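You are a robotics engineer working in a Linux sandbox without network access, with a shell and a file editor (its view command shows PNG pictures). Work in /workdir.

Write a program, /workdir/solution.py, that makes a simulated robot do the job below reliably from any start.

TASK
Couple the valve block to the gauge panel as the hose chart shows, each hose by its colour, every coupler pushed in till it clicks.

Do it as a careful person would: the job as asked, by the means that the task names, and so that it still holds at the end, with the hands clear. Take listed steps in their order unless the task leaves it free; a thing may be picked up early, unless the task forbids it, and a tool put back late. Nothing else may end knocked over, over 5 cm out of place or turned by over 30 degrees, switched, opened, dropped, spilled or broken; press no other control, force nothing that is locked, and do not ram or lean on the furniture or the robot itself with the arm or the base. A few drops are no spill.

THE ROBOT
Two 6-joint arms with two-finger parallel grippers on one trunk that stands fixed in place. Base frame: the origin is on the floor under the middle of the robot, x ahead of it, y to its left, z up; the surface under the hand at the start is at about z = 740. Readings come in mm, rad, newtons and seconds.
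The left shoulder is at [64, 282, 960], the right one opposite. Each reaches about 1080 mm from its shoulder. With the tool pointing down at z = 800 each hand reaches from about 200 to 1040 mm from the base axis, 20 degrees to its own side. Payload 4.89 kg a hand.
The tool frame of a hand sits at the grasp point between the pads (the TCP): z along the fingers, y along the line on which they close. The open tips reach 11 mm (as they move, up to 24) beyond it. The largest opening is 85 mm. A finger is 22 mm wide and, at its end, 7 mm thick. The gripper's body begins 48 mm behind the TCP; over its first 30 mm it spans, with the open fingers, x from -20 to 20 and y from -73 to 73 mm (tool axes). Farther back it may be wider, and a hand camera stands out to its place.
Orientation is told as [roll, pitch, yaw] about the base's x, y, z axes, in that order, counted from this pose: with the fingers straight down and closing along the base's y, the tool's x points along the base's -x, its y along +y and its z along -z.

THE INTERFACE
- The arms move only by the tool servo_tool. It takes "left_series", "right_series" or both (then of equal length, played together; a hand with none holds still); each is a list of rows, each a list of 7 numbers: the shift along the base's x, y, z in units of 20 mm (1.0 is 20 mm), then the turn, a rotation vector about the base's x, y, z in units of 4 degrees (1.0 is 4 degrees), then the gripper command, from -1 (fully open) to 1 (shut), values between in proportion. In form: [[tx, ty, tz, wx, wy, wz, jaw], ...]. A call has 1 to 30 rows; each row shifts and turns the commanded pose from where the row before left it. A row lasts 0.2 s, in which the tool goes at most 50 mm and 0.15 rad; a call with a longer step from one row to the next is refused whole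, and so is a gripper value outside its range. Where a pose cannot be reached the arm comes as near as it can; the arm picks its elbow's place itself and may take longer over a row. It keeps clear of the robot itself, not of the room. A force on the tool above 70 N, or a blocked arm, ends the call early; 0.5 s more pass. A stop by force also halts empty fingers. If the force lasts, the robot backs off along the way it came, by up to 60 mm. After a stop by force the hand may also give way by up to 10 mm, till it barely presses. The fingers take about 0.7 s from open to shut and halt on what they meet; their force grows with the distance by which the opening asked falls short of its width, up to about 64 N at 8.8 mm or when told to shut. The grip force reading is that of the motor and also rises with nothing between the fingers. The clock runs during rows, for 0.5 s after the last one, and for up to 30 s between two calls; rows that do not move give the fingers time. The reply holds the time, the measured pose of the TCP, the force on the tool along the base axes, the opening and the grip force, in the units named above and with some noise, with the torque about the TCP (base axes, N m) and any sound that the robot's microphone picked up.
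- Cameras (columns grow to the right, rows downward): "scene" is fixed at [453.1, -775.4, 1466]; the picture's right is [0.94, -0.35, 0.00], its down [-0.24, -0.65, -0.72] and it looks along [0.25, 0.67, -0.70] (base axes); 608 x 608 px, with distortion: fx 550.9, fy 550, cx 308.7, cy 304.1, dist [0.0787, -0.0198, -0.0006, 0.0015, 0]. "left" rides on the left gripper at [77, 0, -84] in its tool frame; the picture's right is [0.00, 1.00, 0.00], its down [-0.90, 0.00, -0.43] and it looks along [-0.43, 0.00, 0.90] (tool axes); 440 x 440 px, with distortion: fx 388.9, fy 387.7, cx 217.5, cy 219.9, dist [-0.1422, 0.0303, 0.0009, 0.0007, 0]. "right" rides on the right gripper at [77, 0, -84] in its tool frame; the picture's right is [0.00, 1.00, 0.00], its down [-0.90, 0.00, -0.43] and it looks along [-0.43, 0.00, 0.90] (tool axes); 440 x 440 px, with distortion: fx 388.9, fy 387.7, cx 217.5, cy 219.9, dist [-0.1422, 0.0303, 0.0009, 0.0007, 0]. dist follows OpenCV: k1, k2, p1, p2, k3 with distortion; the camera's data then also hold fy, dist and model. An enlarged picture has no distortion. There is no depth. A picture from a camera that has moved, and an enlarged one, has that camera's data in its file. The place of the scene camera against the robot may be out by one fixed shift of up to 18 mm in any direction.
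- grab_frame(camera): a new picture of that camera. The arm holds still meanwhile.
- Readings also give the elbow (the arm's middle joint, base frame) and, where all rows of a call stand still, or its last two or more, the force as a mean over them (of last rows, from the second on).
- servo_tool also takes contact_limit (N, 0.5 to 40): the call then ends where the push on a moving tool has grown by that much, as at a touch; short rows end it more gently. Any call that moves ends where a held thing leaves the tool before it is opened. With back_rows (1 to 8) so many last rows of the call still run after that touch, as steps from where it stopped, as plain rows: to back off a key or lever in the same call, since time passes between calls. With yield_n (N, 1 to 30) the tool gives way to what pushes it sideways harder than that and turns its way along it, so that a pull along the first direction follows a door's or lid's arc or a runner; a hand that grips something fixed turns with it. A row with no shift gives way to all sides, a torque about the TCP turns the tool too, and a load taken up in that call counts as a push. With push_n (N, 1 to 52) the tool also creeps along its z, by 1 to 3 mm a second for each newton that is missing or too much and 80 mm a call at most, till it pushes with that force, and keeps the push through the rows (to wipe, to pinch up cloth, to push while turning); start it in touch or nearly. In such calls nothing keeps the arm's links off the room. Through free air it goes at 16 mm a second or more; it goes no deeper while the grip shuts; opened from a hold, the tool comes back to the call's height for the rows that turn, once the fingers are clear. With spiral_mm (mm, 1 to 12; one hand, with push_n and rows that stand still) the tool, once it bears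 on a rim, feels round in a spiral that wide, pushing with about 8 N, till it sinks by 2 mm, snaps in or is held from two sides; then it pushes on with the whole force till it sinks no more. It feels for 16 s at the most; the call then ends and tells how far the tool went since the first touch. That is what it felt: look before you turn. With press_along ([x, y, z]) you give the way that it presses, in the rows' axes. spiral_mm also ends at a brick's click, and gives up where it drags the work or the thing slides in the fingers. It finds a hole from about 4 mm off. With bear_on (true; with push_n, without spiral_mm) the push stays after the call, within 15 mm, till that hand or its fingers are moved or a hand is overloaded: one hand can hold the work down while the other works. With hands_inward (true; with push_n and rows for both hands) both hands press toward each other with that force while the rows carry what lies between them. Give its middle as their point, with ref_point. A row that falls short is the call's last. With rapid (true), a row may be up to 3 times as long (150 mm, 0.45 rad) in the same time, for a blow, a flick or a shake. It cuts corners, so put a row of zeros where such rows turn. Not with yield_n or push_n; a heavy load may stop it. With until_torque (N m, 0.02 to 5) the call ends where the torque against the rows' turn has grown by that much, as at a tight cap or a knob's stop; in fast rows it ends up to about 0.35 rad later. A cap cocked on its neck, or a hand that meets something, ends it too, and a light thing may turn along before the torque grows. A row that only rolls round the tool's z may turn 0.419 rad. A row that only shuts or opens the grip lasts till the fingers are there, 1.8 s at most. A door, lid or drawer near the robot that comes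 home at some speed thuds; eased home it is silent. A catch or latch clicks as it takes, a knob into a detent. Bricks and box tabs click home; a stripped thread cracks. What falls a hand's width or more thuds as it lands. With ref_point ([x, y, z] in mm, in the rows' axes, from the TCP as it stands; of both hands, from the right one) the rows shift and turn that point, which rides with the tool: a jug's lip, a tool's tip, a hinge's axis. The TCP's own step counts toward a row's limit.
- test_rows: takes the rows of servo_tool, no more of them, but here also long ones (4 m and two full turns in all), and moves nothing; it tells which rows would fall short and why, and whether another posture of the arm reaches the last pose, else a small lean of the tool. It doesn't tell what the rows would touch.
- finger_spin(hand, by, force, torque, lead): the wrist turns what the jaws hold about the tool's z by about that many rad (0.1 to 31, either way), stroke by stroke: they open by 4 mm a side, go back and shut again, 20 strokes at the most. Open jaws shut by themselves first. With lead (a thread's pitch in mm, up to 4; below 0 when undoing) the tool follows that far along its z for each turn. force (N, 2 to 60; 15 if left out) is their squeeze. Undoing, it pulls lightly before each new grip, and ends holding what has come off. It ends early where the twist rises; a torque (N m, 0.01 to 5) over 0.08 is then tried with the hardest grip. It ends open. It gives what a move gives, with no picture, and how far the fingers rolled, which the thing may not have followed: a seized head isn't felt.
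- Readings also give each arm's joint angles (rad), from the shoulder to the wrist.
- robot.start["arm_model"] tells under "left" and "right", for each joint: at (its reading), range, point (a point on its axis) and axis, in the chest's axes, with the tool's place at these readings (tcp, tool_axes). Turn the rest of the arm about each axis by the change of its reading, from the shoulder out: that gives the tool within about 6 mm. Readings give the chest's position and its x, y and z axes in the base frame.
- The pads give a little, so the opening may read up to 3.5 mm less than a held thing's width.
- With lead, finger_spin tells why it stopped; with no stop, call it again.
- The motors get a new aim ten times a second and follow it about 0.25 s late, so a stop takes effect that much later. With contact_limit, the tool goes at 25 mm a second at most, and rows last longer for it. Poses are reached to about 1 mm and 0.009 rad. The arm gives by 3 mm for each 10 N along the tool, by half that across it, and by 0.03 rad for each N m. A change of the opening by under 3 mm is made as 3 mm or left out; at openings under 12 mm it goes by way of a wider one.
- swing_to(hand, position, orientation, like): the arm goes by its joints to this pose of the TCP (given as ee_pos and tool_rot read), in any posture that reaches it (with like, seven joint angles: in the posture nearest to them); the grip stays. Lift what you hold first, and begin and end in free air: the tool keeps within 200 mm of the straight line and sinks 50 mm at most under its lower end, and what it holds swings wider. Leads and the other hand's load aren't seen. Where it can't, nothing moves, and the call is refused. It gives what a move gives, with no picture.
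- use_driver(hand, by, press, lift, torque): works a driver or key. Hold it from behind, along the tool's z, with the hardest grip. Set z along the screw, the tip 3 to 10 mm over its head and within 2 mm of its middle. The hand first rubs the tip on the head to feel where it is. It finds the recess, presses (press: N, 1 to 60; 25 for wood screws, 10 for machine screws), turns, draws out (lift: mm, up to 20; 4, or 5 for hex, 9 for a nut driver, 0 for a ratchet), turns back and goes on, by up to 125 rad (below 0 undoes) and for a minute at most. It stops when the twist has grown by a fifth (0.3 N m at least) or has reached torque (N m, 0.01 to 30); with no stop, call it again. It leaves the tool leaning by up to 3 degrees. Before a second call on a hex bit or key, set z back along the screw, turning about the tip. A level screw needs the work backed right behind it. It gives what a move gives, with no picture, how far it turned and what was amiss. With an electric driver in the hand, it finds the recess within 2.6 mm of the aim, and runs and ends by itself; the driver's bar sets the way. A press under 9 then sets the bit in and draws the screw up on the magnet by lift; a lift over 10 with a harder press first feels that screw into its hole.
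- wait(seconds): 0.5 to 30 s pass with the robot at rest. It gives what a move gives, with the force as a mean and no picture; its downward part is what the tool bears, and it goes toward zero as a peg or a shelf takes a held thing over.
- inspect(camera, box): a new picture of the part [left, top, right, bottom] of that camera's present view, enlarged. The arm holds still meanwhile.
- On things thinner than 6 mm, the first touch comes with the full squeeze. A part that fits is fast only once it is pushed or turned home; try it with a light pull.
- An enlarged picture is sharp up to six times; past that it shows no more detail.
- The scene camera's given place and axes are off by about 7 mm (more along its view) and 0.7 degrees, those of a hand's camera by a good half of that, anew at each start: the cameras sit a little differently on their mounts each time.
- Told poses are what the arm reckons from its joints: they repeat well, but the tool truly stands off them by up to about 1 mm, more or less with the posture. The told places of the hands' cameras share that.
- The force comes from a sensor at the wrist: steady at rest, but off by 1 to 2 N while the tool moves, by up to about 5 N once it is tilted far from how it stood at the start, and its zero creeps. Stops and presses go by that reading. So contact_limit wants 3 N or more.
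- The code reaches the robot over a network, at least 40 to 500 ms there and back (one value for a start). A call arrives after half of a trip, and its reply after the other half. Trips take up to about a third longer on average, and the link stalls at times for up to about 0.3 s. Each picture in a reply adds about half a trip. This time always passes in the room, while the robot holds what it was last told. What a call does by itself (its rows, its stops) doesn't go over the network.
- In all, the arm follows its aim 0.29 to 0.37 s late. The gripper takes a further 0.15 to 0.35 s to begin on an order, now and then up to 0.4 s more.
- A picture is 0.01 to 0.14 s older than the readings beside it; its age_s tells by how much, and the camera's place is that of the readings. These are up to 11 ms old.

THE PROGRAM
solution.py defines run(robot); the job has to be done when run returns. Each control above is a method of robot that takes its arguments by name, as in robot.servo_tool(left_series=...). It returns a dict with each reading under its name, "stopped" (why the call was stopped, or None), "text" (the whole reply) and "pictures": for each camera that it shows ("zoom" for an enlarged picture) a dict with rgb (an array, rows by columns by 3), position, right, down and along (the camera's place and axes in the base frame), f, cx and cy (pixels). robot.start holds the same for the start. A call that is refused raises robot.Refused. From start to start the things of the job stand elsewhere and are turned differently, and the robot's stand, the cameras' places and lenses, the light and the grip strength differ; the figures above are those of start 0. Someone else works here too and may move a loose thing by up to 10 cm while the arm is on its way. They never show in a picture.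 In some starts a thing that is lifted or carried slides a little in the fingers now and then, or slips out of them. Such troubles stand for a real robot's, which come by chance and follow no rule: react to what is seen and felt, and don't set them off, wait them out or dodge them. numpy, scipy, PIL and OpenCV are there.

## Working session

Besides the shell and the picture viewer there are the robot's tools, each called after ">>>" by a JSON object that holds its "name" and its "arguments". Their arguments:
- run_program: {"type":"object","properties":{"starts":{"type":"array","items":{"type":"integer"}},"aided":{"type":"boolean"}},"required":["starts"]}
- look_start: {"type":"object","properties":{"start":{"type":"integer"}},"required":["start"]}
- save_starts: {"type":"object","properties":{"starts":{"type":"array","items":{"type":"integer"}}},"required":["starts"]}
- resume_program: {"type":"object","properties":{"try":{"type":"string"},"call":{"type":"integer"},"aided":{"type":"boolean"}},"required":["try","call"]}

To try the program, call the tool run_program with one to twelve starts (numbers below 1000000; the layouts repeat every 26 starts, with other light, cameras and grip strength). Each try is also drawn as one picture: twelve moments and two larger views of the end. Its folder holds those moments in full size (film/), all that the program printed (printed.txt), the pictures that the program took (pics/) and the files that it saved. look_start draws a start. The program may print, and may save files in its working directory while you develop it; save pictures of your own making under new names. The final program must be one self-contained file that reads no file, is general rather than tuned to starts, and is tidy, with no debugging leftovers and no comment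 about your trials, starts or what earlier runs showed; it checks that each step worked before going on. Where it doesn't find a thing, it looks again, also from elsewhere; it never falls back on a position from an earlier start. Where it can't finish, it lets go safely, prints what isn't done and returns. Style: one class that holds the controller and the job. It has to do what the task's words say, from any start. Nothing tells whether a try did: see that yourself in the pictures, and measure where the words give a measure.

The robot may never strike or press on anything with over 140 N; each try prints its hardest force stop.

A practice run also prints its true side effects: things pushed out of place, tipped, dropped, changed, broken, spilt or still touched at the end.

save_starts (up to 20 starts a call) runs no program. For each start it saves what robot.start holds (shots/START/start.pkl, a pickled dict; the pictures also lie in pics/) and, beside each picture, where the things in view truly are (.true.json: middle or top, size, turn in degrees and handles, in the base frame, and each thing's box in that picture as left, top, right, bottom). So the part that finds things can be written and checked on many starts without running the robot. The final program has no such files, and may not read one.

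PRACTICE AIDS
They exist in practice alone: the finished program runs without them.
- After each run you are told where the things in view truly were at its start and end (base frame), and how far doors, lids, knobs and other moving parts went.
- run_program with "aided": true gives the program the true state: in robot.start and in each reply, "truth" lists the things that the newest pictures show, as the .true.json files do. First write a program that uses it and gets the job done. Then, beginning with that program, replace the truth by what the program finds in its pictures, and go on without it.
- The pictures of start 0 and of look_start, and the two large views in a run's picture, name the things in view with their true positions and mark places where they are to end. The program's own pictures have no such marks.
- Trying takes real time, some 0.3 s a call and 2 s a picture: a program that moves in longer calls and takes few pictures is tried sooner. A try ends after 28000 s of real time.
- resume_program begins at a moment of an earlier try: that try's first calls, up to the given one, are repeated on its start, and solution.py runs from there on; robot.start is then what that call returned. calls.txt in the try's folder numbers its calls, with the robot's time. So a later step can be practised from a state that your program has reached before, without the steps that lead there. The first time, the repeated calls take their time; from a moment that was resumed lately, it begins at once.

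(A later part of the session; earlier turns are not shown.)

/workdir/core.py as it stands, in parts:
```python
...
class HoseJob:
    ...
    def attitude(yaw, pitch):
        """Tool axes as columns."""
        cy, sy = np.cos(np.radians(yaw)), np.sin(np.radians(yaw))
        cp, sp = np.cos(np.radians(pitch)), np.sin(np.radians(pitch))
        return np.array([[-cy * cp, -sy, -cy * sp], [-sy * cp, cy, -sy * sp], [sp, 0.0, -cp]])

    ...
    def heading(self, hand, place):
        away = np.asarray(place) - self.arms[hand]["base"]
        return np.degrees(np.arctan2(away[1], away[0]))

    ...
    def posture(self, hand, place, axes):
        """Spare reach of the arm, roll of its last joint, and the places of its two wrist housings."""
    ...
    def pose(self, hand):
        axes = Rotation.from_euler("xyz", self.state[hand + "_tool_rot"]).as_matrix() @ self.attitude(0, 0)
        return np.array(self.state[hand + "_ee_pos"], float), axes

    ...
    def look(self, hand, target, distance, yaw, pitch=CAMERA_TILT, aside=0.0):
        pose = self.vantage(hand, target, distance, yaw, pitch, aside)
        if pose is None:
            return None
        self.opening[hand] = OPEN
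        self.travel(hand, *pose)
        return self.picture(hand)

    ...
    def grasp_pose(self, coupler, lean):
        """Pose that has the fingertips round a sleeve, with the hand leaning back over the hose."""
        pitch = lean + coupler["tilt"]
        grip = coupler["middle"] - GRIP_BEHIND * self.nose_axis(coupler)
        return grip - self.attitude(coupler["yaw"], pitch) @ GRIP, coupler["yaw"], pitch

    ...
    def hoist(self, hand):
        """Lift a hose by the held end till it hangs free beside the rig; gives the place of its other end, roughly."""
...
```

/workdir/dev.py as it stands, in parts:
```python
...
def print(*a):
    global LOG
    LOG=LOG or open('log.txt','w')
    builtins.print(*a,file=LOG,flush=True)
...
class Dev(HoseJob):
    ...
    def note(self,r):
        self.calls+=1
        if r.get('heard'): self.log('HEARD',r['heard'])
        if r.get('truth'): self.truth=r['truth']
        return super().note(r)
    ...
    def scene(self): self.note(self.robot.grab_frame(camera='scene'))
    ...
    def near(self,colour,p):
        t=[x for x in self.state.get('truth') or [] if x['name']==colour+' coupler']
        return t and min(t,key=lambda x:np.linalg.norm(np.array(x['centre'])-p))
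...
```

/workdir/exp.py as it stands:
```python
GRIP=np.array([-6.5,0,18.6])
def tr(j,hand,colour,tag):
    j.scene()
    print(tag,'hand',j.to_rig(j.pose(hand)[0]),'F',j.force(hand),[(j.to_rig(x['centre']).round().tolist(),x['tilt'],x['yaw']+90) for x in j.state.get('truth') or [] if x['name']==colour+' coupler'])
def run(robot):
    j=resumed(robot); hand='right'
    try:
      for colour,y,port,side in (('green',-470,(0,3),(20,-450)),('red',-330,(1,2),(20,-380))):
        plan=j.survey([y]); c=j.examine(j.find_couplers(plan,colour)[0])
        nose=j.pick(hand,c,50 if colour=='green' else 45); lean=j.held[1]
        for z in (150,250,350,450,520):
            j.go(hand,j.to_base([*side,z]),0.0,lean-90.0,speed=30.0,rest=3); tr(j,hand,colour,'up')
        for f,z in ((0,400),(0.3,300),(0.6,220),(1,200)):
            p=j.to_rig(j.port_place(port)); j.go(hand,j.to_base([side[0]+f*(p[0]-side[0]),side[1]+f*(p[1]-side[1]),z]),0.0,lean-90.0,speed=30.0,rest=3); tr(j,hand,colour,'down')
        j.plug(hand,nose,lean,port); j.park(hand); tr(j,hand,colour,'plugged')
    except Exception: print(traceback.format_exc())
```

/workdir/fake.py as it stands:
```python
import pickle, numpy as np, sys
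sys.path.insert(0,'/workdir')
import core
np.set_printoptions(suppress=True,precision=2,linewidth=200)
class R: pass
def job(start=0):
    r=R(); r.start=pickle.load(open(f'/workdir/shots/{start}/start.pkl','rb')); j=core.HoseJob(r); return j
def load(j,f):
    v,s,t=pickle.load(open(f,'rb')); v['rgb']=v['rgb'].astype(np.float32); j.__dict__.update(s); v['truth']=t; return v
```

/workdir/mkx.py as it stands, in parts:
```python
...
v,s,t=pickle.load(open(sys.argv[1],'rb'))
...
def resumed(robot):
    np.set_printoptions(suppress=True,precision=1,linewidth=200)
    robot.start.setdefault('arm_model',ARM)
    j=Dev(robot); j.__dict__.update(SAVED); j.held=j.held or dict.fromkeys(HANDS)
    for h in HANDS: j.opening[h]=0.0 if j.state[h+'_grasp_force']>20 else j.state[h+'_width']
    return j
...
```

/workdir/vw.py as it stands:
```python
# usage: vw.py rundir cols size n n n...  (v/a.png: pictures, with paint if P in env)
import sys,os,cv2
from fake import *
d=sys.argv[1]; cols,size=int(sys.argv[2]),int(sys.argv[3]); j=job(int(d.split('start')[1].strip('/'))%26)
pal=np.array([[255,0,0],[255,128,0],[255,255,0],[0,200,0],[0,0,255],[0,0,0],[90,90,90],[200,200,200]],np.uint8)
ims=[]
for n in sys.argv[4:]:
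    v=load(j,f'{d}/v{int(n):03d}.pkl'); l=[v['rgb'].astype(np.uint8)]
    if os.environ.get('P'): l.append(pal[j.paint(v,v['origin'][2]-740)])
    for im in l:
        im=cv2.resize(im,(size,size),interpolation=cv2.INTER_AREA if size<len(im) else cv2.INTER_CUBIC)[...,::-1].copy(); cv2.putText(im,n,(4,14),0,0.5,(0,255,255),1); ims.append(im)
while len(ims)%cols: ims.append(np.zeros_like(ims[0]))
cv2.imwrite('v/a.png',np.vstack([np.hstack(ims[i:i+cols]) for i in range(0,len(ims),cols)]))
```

View /workdir/v/a.png

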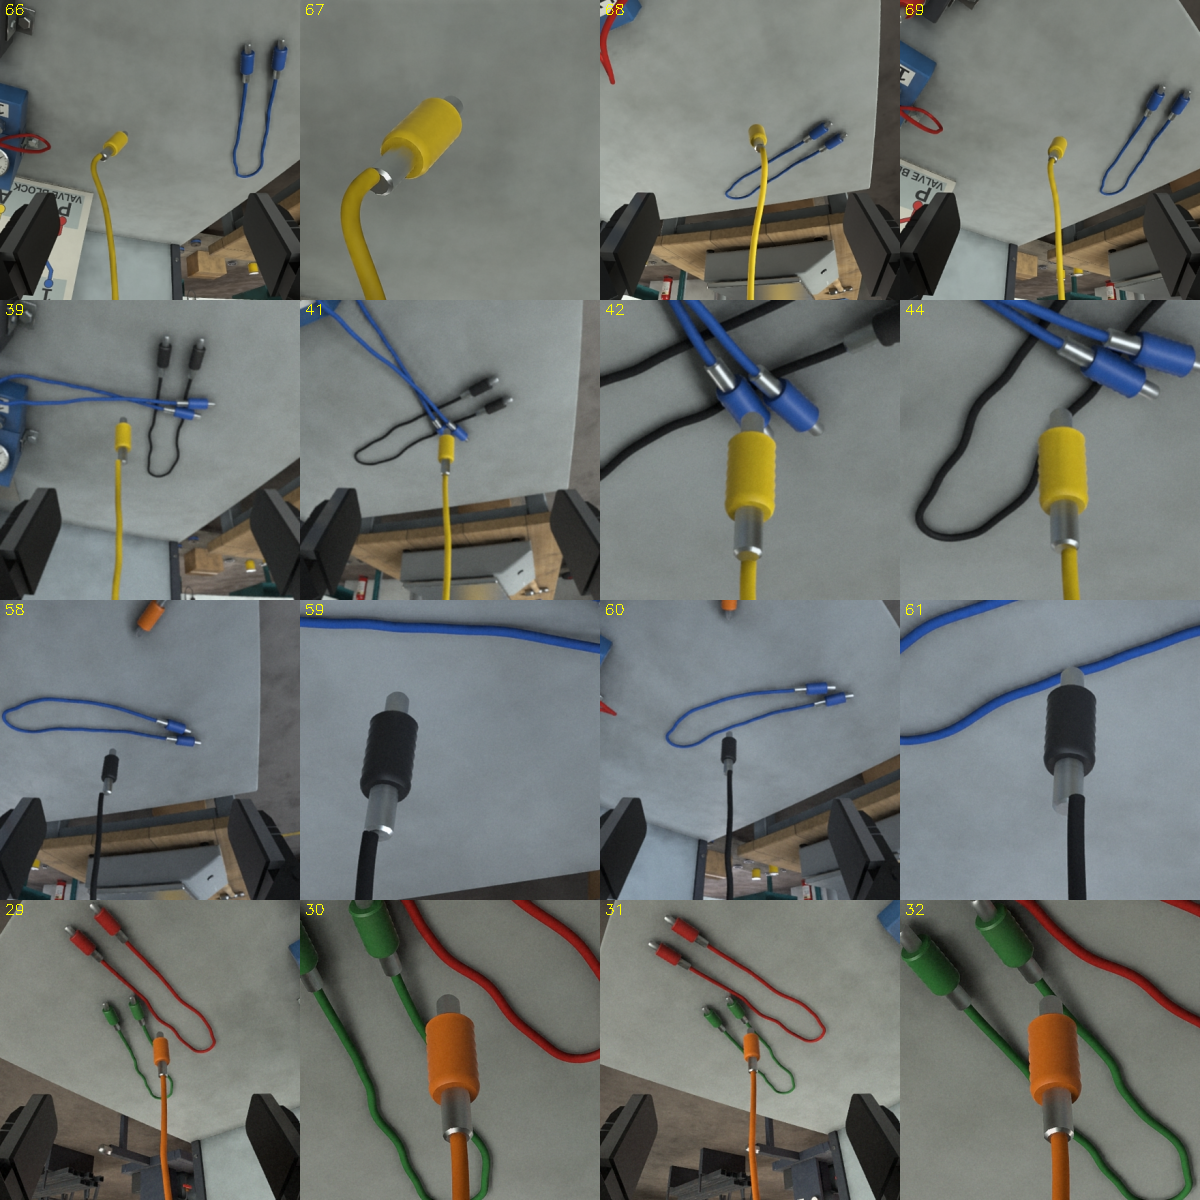

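```bash
cd /workdir && cat > t12.py <<'E'
from fake import *
for st,h,p in ((38,'left',(772,-397,865)),(33,'right',(777,379,863)),(27,'left',(745,-380,876)),(31,'right',(719,275,864))):
    j=job(st%26); p=np.array(p,float); yaw=0.8*j.heading(h,p)
    for y in (yaw,yaw/0.8):
        c={'middle':p,'yaw':y,'tilt':-90.}; pl,y,pi=j.grasp_pose(c,57); print(st,round(y),j.posture(h,pl,j.attitude(y,pi))[:2])
E
python t12.py; grep -n "hoist\|hang" runs/022_start31/log.txt | sed -n 6,12p | sed 's/   */ /g' | cut -c1-140; ls runs/022_start31/s01*.pkl
cat > e2.py <<'E'
def run(robot):
    j=resumed(robot)
    try:
        g=j.hoist('left'); t0=j.state['time_s']
        def watch(n,cam):
            o=[]
            for i in range(n):
                j.note(robot.grab_frame(camera=cam)); x=j.near('yellow',g)
                o.append('%.1f:%s'%(j.state['time_s']-t0,np.round(x['centre']-g)[:2].astype(int) if x else None))
                j.note(robot.wait(seconds=0.5))
            print(' '.join(o))
        watch(16,'scene')
        h=j.heading('right',g)
        for a in (-25,25,-5):
            j.look('right',g,260.0,h+a,-25.0); print('look',a,j.pose('right')[0]-g); watch(8,'right'); j.scene()
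    except Exception: print(traceback.format_exc())
E
```

```text
38 -39 (np.float64(-30.978283985727785), np.float64(-2.607833322849159))
38 -49 (np.float64(-28.291413771232556), np.float64(6.915966484533147))
33 38 (np.float64(-20.678384583119623), np.float64(2.381978209098791))
33 48 (np.float64(-18.061761466120515), np.float64(-6.991875086529889))
27 -40 (np.float64(-1.637560841670279), np.float64(-2.5136680071204194))
27 -49 (np.float64(1.119563950541533), np.float64(7.150611623204918))
31 37 (np.float64(96.04757178184514), np.float64(1.253076022789699))
31 47 (np.float64(98.63990320796484), np.float64(-8.00437501418483))
17: 129.7 c74 v30 hangfit (-88.2 0.76 -0.09) [-0.7 0.9 -1.2] [ 22.5 -317.6 120. ] 2
69: 250.6 c142 v39 > hoist left
70: 282.1 c144 v39 < hoist [699.8 284.6 871.6] cpu 0.05
71: 282.1 c144 v39 > take_hanging right [699.8 284.6 871.6]
72: 287.0 c146 v40 hang True [ 10.2 -31.6 -7.6] [ 13.3 283.5 123. ] 6
73: 294.1 c150 v42 hang True [ 9.4 16.3 -4.9] [ 17.5 301.4 122. ] 3
74: 294.1 c151 v43 hangfit None
runs/022_start31/s0119.pkl
runs/022_start31/s0142.pkl
runs/022_start31/s0176.pkl
runs/022_start31/s0198.pkl
```

```bash
cd /workdir && python mkx.py runs/022_start31/s0142.pkl e2.py && python -c "import solution"; python - <<'E'
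import json,glob,cv2,numpy as np
import os
print(sorted(os.listdir('/workdir/runs/022_start41/pics'))[:3])
E
python vw.py runs/022_start41 4 300 62 64 65 72 && cp v/a.png v/b.png && python vw.py runs/022_start39 4 300 52 54 55 56 && python -c "
import cv2,numpy as np
cv2.imwrite('v/a.png',np.vstack([cv2.imread('v/%s.png'%n) for n in 'ba']))"
```

```text
['000_left.json', '000_left.png', '000_right.json']
```

>>> {"name": "resume_program", "arguments": {"try": "022_start31", "call": 142, "aided": true}}

```text
start 31: the program ran to its end; ended at 346 s after 93 calls; force stops 0; side effects: th yellow b is still touched; picture: runs/023_start31/film.png
truly, at the start (base frame, mm): red test hose middle [854.0, -459.0, 745.0]; red coupler middle [740.0, -351.0, 748.0], turned -129.0 degrees; red coupler middle [725.0, -388.0, 748.0], turned -129.0 degrees; blue test hose middle [852.0, 302.0, 747.0]; blue coupler middle [746.0, 412.0, 748.0], turned -133.0 degrees; blue coupler middle [722.0, 380.0, 748.0], turned -129.0 degrees; yellow test hose middle [796.0, 256.0, 746.0]; yellow coupler middle [652.0, 207.0, 748.0], turned -64.0 degrees; yellow coupler middle [669.0, 171.0, 748.0], turned -64.0 degrees; green test hose middle [797.0, -431.0, 744.0]; green coupler middle [645.0, -442.0, 748.0], turned -78.0 degrees; green coupler middle [652.0, -483.0, 748.0], turned -80.0 degrees; black test hose middle [812.0, 357.0, 743.0]; black coupler middle [661.0, 326.0, 748.0], turned -72.0 degrees; black coupler middle [675.0, 289.0, 748.0], turned -72.0 degrees; orange test hose middle [907.0, -298.0, 743.0]
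truly, at the end (base frame, mm): red test hose middle [854.0, -459.0, 745.0]; red coupler middle [740.0, -351.0, 748.0], turned -129.0 degrees; red coupler middle [725.0, -388.0, 748.0], turned -129.0 degrees; blue test hose middle [714.0, 274.0, 879.0]; blue coupler middle [731.0, 355.0, 761.0], turned 131.0 degrees; blue coupler middle [717.0, 341.0, 757.0], turned 160.0 degrees; yellow test hose middle [709.0, 268.0, 1137.0]; yellow coupler middle [711.0, 267.0, 860.0], turned 116.0 degrees; yellow coupler middle [659.0, 295.0, 1316.0], turned -105.0 degrees; green test hose middle [797.0, -431.0, 744.0]; green coupler middle [645.0, -442.0, 748.0], turned -78.0 degrees; green coupler middle [652.0, -483.0, 748.0], turned -80.0 degrees; black test hose middle [812.0, 356.0, 743.0]; black coupler middle [661.0, 326.0, 748.0], turned -75.0 degrees; black coupler middle [675.0, 289.0, 748.0], turned -72.0 degrees; orange test hose middle [739.0, -34.0, 846.0]
```

View /workdir/v/a.png

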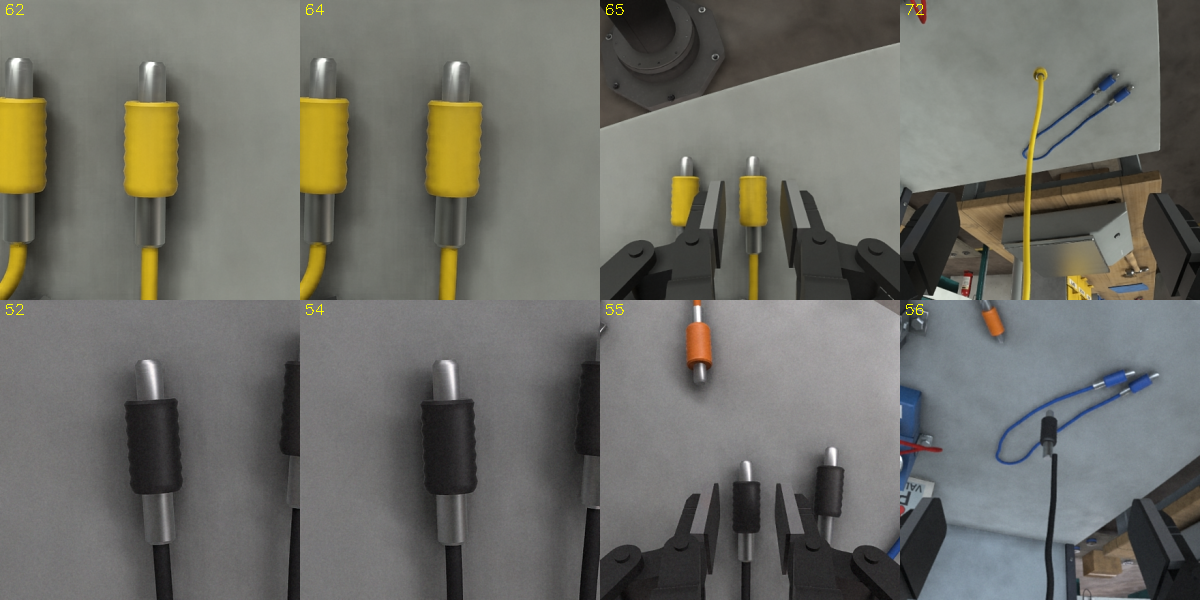

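```bash
cd /workdir && sed 's/   */ /g' runs/023_start31/log.txt | cut -c1-330; python vw.py runs/023_start31 3 400 0 1 2; Q= python sm.py 3 runs/022_start39 | cut -c1-200
```

```text
 250.6 c0 v0 > hoist left
 282.1 c2 v0 < hoist [699.4 284.6 870.9] cpu 0.05
0.0:[ 12 -18] 1.1:[ 12 -18] 2.2:[ 12 -18] 3.4:[ 12 -18] 4.5:[ 12 -18] 5.6:[ 12 -18] 6.8:[ 12 -18] 7.9:[ 12 -18] 9.0:[ 12 -18] 10.1:[ 12 -18] 11.3:[ 12 -18] 12.4:[ 12 -18] 13.5:[ 12 -18] 14.7:[ 12 -18] 15.8:[ 12 -18] 16.9:[ 12 -18]
look -25 [-87. -36.8 121.7]
23.0:[ 12 -18] 24.2:[ 12 -18] 25.3:[ 12 -18] 26.4:[ 12 -18] 27.6:[ 12 -18] 28.7:[ 12 -18] 29.8:[ 12 -18] 31.0:[ 12 -18]
look 25 [-28.3 -90.9 122.6]
39.0:[ 12 -18] 40.2:[ 12 -18] 41.3:[ 12 -18] 42.4:[ 12 -18] 43.6:[ 12 -18] 44.7:[ 12 -18] 45.8:[ 12 -18] 47.0:[ 12 -18]
look -5 [-69.6 -64.7 122.3]
54.5:[ 12 -18] 55.7:[ 12 -18] 56.8:[ 12 -18] 58.0:[ 12 -18] 59.1:[ 12 -18] 60.2:[ 12 -18] 61.3:[ 12 -18] 62.5:[ 12 -18]
== runs/022_start39
  61 c44 v18 yellow E(-55,220,8,-16,0) pickl35 take r>5 ok l>A ok
 206 c118 v31 red E(-35,-310,8,8,0) pickr35 take THUD l>3 IH(5,1,2) spiral nobore SWEEP nobore SWEEP nobore [the bore of port 3 was not found]
 337 c179 v43 red LAY take l>3 ok r>P ok
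```

View /workdir/v/a.png

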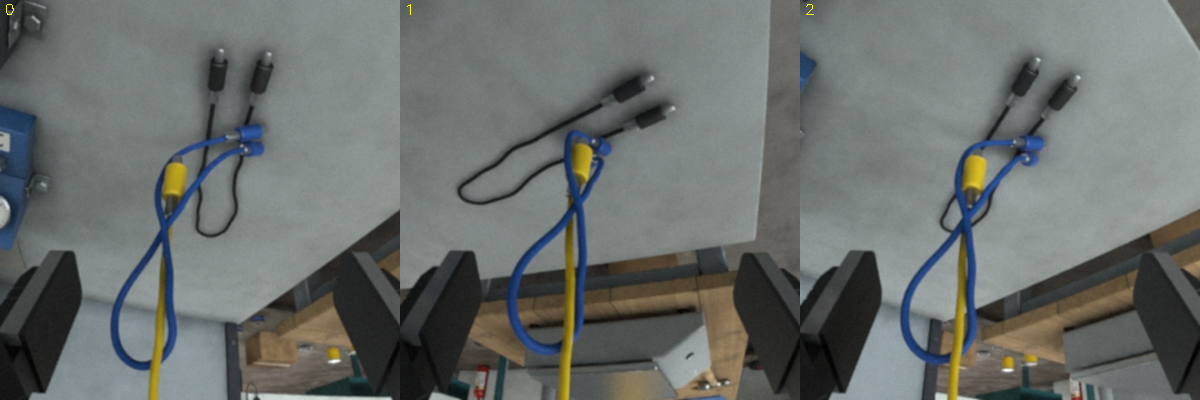

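```bash
cd /workdir && Q=1 python sm.py 99 runs/022_start{27,28,30,31,33,35,38,39,41,47} | grep -v "0.0 mm wide\|hanging end of" | cut -c1-170 | awk '/^==/{n=0} n++<12'; grep -h "hangfit (" runs/022_start*/log.txt | sed 's/.*hangfit (//; s/).*//' | awk '{printf "%d/%s ", $1, $2}' | fold -w 200 | head -12
```

```text
== runs/022_start27
1004 c388 v94 red E(-36,-298,8,14,0) pickr35 [the fingers met something beside the red coupl]
1036 c410 v101 red E(-36,-299,8,13,0) pickr35 THUD !!left [the right arm was held up on its way]
1672 c653 v163 black E(-62,287,8,0,0) pickl35 take r>6 IH(-2,2,1) ok l>R IH(-6,0,5) !!left [no click at port R]
2115 c837 v204 black
Traceback (most recent call last):
SystemError: time cap

2115.9 END real 3059.8
== runs/022_start28
 397 c194 v44 blue E(48,359,8,-3,0) pickl35 [the fingers met something beside the blue coup]
 799 c374 v77 yellow E(-101,141,8,-22,0) pickl20 take r>5 ok l>A spiral ok
 991 c454 v90 green E(60,-458,8,30,0) pickr35 take l>2 IH(1,0,0) ok r>B ok
doubtful {(1, 0), (1, 5)}
1215 c551 v109 blue AGAIN
1253 c570 v109 black AGAIN
All six hoses are coupled.
1304.2 END real 2258.7
== runs/022_start30
  64 c43 v18 yellow E(-107,172,8,-8,0) pickl35 take r>5 THUD !!left [the arms were held up on their way]
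 151 c81 v29 yellow take r>5 ok l>A spiral ok
1012 c410 v98 black E(5,292,8,-10,0) pickl35 take r>6 ok l>R IH(-2,0,13) spiral nobore SWEEP spiral nobore SWEEP spiral
1429 c593 v124 green E(-69,-468,8,-14,0) pickr35 take l>2 ok r>B IH(-1,0,8) spiral ok
1609 c673 v137 blue E(-25,454,8,23,0) pickl35 take r>1 nobore SWEEP ok l>T spiral ok
2102 c884 v178 orange
Traceback (most recent call last):
SystemError: time cap

2102.0 END real 3258.0
== runs/022_start31
 348 c176 v51 yellow E(-35,428,8,-7,0) pickl35 take f? r>5 IH(-4,-8,2) spiral nobore SWEEP spiral nobore SWEEP spiral nobore [the bore of port 5 was not found]
 777 c342 v88 yellow E(-78,416,8,-20,0) pickl35 take f? f? r>5 ok l>A ok
1121 c511 v118 black E(-25,334,8,30,0) pickl35 [the fingers met something beside the black cou]
1162 c533 v125 black E(-16,305,8,24,0) pickl35 [the fingers met something beside the black cou]
1367 c636 v145 red E(39,-321,8,-39,0) pickr35 take l>3 IH(-1,1,6) spiral ok r>P ok
1548 c721 v160 green E(-58,-387,8,11,0) pickr35 [the fingers met something beside the green cou]
All six hoses are coupled.
1782.9 END real 3215.0
== runs/022_start33
1135 c479 v111 green E(-82,-388,8,33,0) pickr35 take l>2 spiral ok r>B ok
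2147 c877 v202 black
Traceback (most recent call last):
SystemError: time cap

2147.5 END real 2971.5
== runs/022_start35
2112 c842 v191 green
Traceback (most recent call last):
SystemError: time cap

2112.8 END real 2908.3
== runs/022_start38
1607 c729 v178 blue E(-8,421,8,-6,0) pickl35 take r>1 IH(-1,2,1) ok l>T ok
1782 c813 v191 green E(35,-371,8,-28,0) pickr35 [the fingers met something beside the green cou]
1822 c836 v198 green E(35,-370,8,-27,0) pickr35 [the fingers met something beside the green cou]
1973 c911 v224 green E(-53,-417,12,-126,3) pickr35 [the fingers met something beside the green cou]
2007 c933 v231 green E(-53,-418,11,-127,1) pickr35 [the fingers met something beside the green cou]
2046 c956 v238 green E(-53,-418,8,-127,0) pickr35 take
Traceback (most recent call last):
SystemError: time cap

2139.2 END real 3114.3
== runs/022_start39
 206 c118 v31 red E(-35,-310,8,8,0) pickr35 take THUD l>3 IH(5,1,2) spiral nobore SWEEP nobore SWEEP nobore [the bore of port 3 was not found]
 337 c179 v43 red LAY take l>3 ok r>P ok
 642 c301 v69 black E(-69,431,11,129,-2) pickl35 [the fingers met something beside the black cou]
1098 c517 v142 black x x x x x x
1316 c630 v186 orange E(-67,427,8,-147,0)
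1355 c658 v196 blue E(-38,394,8,-32,0) pickl35 take r>1 spiral [no click at port 1]
1518 c734 v208 blue l>T IH(-3,3,1) spiral ok AGAIN
1611 c780 v209 green E(47,-408,8,-29,0) pickr35 take l>2 spiral nobore SWEEP spiral nobore SWEEP spiral ok r>B ok
doubtful {(1, 0), (1, 1)}
1878 c896 v228 blue AGAIN
1919 c917 v228 green AGAIN
== runs/022_start41
  59 c43 v18 orange E(-16,-248,8,22,0) pickr35 take l>4 spiral ok r>L ok
 205 c119 v31 red E(-99,-296,8,7,0) pickr35 take l>3 spiral ok r>P ok
1421 c653 v176 yellow E(-35,434,8,-131,0) pickl35 [the fingers met something beside the yellow co]
1454 c676 v183 yellow E(-34,433,8,-125,0) pickl35 LAY
1509 c703 v190 blue E(-43,389,8,41,0) pickl35 [the fingers met something beside the blue coup]
1537 c725 v197 blue E(-43,388,8,42,0) pickl35 [the fingers met something beside the blue coup]
1572 c748 v204 blue E(-94,459,8,28,0) pickl35 THUD take f? r>1 ok l>T IH(-1,-3,4) spiral ok
2198 c1037 v276 yellow
Traceback (most recent call last):
SystemError: time cap

== runs/022_start47
1703 c624 v133 blue E(-31,377,8,5,0) pickl35 take r>1 ok l>T ok AGAIN
doubtful {(1, 0)}
2187 c811 v176 yellow
Traceback (most recent call last):
SystemError: time cap

2187.8 END real 3412.7
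-88/0.76 -89/0.75 -68/0.84 -67/0.83 -68/0.83 -68/0.84 -67/0.82 -68/0.84 -68/0.84 -68/0.84 -68/0.84 -68/0.84 -68/0.84 -68/0.84 -68/0.82 -85/0.75 -85/0.76 -85/0.75 -85/0.75 -85/0.76 -86/0.75 -85/0.76 -8
5/0.76 -86/0.75 -85/0.75 -85/0.75 -85/0.76 -89/0.88 -58/0.83 -65/0.61 -55/0.88 -55/0.91 -59/0.97 -56/0.87 -53/0.98 -60/0.91 -87/0.77 -88/0.75 -88/0.72 -89/0.88 -71/0.69 -87/0.73 -85/0.77 -83/0.75 -81/
0.78 -63/0.81 -63/0.82 -63/0.82 -63/0.81 -63/0.81 -63/0.82 -63/0.81 -63/0.81 -63/0.80 -63/0.81 -63/0.79 -63/0.82 -63/0.82 -87/0.85 -88/0.74 -87/0.70 -88/0.73 -67/0.81 -67/0.81 -67/0.81 -67/0.81 -88/0.
76 -89/0.67 -81/0.64 -89/0.75 -88/0.89 -84/0.76 -88/0.63 -82/0.76 -87/0.77 -87/0.77 -87/0.78 -87/0.78 -87/0.79 -87/0.77 -87/0.76 -87/0.77 -88/0.78 -87/0.77 -88/0.77 -87/0.76 -88/0.78 -87/0.76 -87/0.78
 -89/0.73 -67/0.69 -88/0.72 -88/0.72 -88/0.72 -88/0.71 -88/0.72 -88/0.72 -88/0.71 -88/0.72 -88/0.71 -88/0.72 -88/0.71 -88/0.72 -88/0.72 -88/0.71 -88/0.71 -87/0.76 -83/0.77 -82/0.79 -86/0.79 -81/0.79 -
87/0.79 -82/0.80 -87/0.77 -82/0.80 -87/0.78 -81/0.80 -87/0.79 -88/0.77 -87/0.77 -81/0.81 -81/0.79 -87/0.78 -88/0.92 -87/0.77 -86/0.77 -88/0.75 -87/0.77 -87/0.78 -87/0.76 -87/0.78 -87/0.76 -87/0.77 -87
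/0.77 -86/0.76 -86/0.77 -87/0.78 -87/0.76 -87/0.76 -88/0.72 -88/0.75 -85/0.73 -88/0.83 -88/0.73 -88/0.70 -88/0.72 -83/0.78 -83/0.79 -83/0.79 -83/0.79 -83/0.78 -83/0.79 -83/0.79 -83/0.80 -83/0.78 -83/0
.78 -83/0.79 -83/0.78 -83/0.79 -83/0.78 -83/0.78 -88/0.74 -88/0.81 -83/0.77 -83/0.77 -83/0.76 -83/0.77 -84/0.77 -83/0.76 -83/0.77 -83/0.75 -83/0.77 -83/0.77 -84/0.77 -83/0.77 -84/0.77 -83/0.77 -84/0.7
7 -88/0.72 -85/0.70 -86/0.76 -89/0.73 -88/0.74 -59/0.86 -58/0.89 -59/0.91 -59/0.87 -59/0.89 -59/0.90 -60/0.93 -55/0.88 -57/0.77 -54/0.92 -56/0.87 -54/0.95 -55/0.91 -58/0.78 -58/0.79 -54/0.93 -57/0.71 
-52/0.90 -54/0.95 -88/0.72 -88/0.71 -82/0.78 -86/0.75 -88/0.88 -53/0.63 -57/0.68 -53/0.64 -54/0.65 -85/0.72 -88/0.71 -46/0.93 -54/0.93 -47/0.90 -48/0.87 -45/0.80 -48/0.84 -45/0.90 -43/0.96 -46/0.91 -4
6/0.85 -43/0.82 -44/0.86 -86/0.74 -88/0.75 -88/0.88 -84/0.77 -88/0.72 -88/0.71 -88/0.73 -77/0.77 -67/0.85 -67/0.85 -67/0.85 -67/0.85 -67/0.85 -66/0.85 -67/0.85 -66/0.85 -67/0.85 -67/0.85 -66/0.85 -67/
0.85 -67/0.85 -88/0.72 -89/0.84 -87/0.71 -86/0.74 -54/0.81 -47/0.78 -53/0.82 -54/0.84 -54/0.89 -54/0.84 -50/0.80 -51/0.89 -52/0.85 
```

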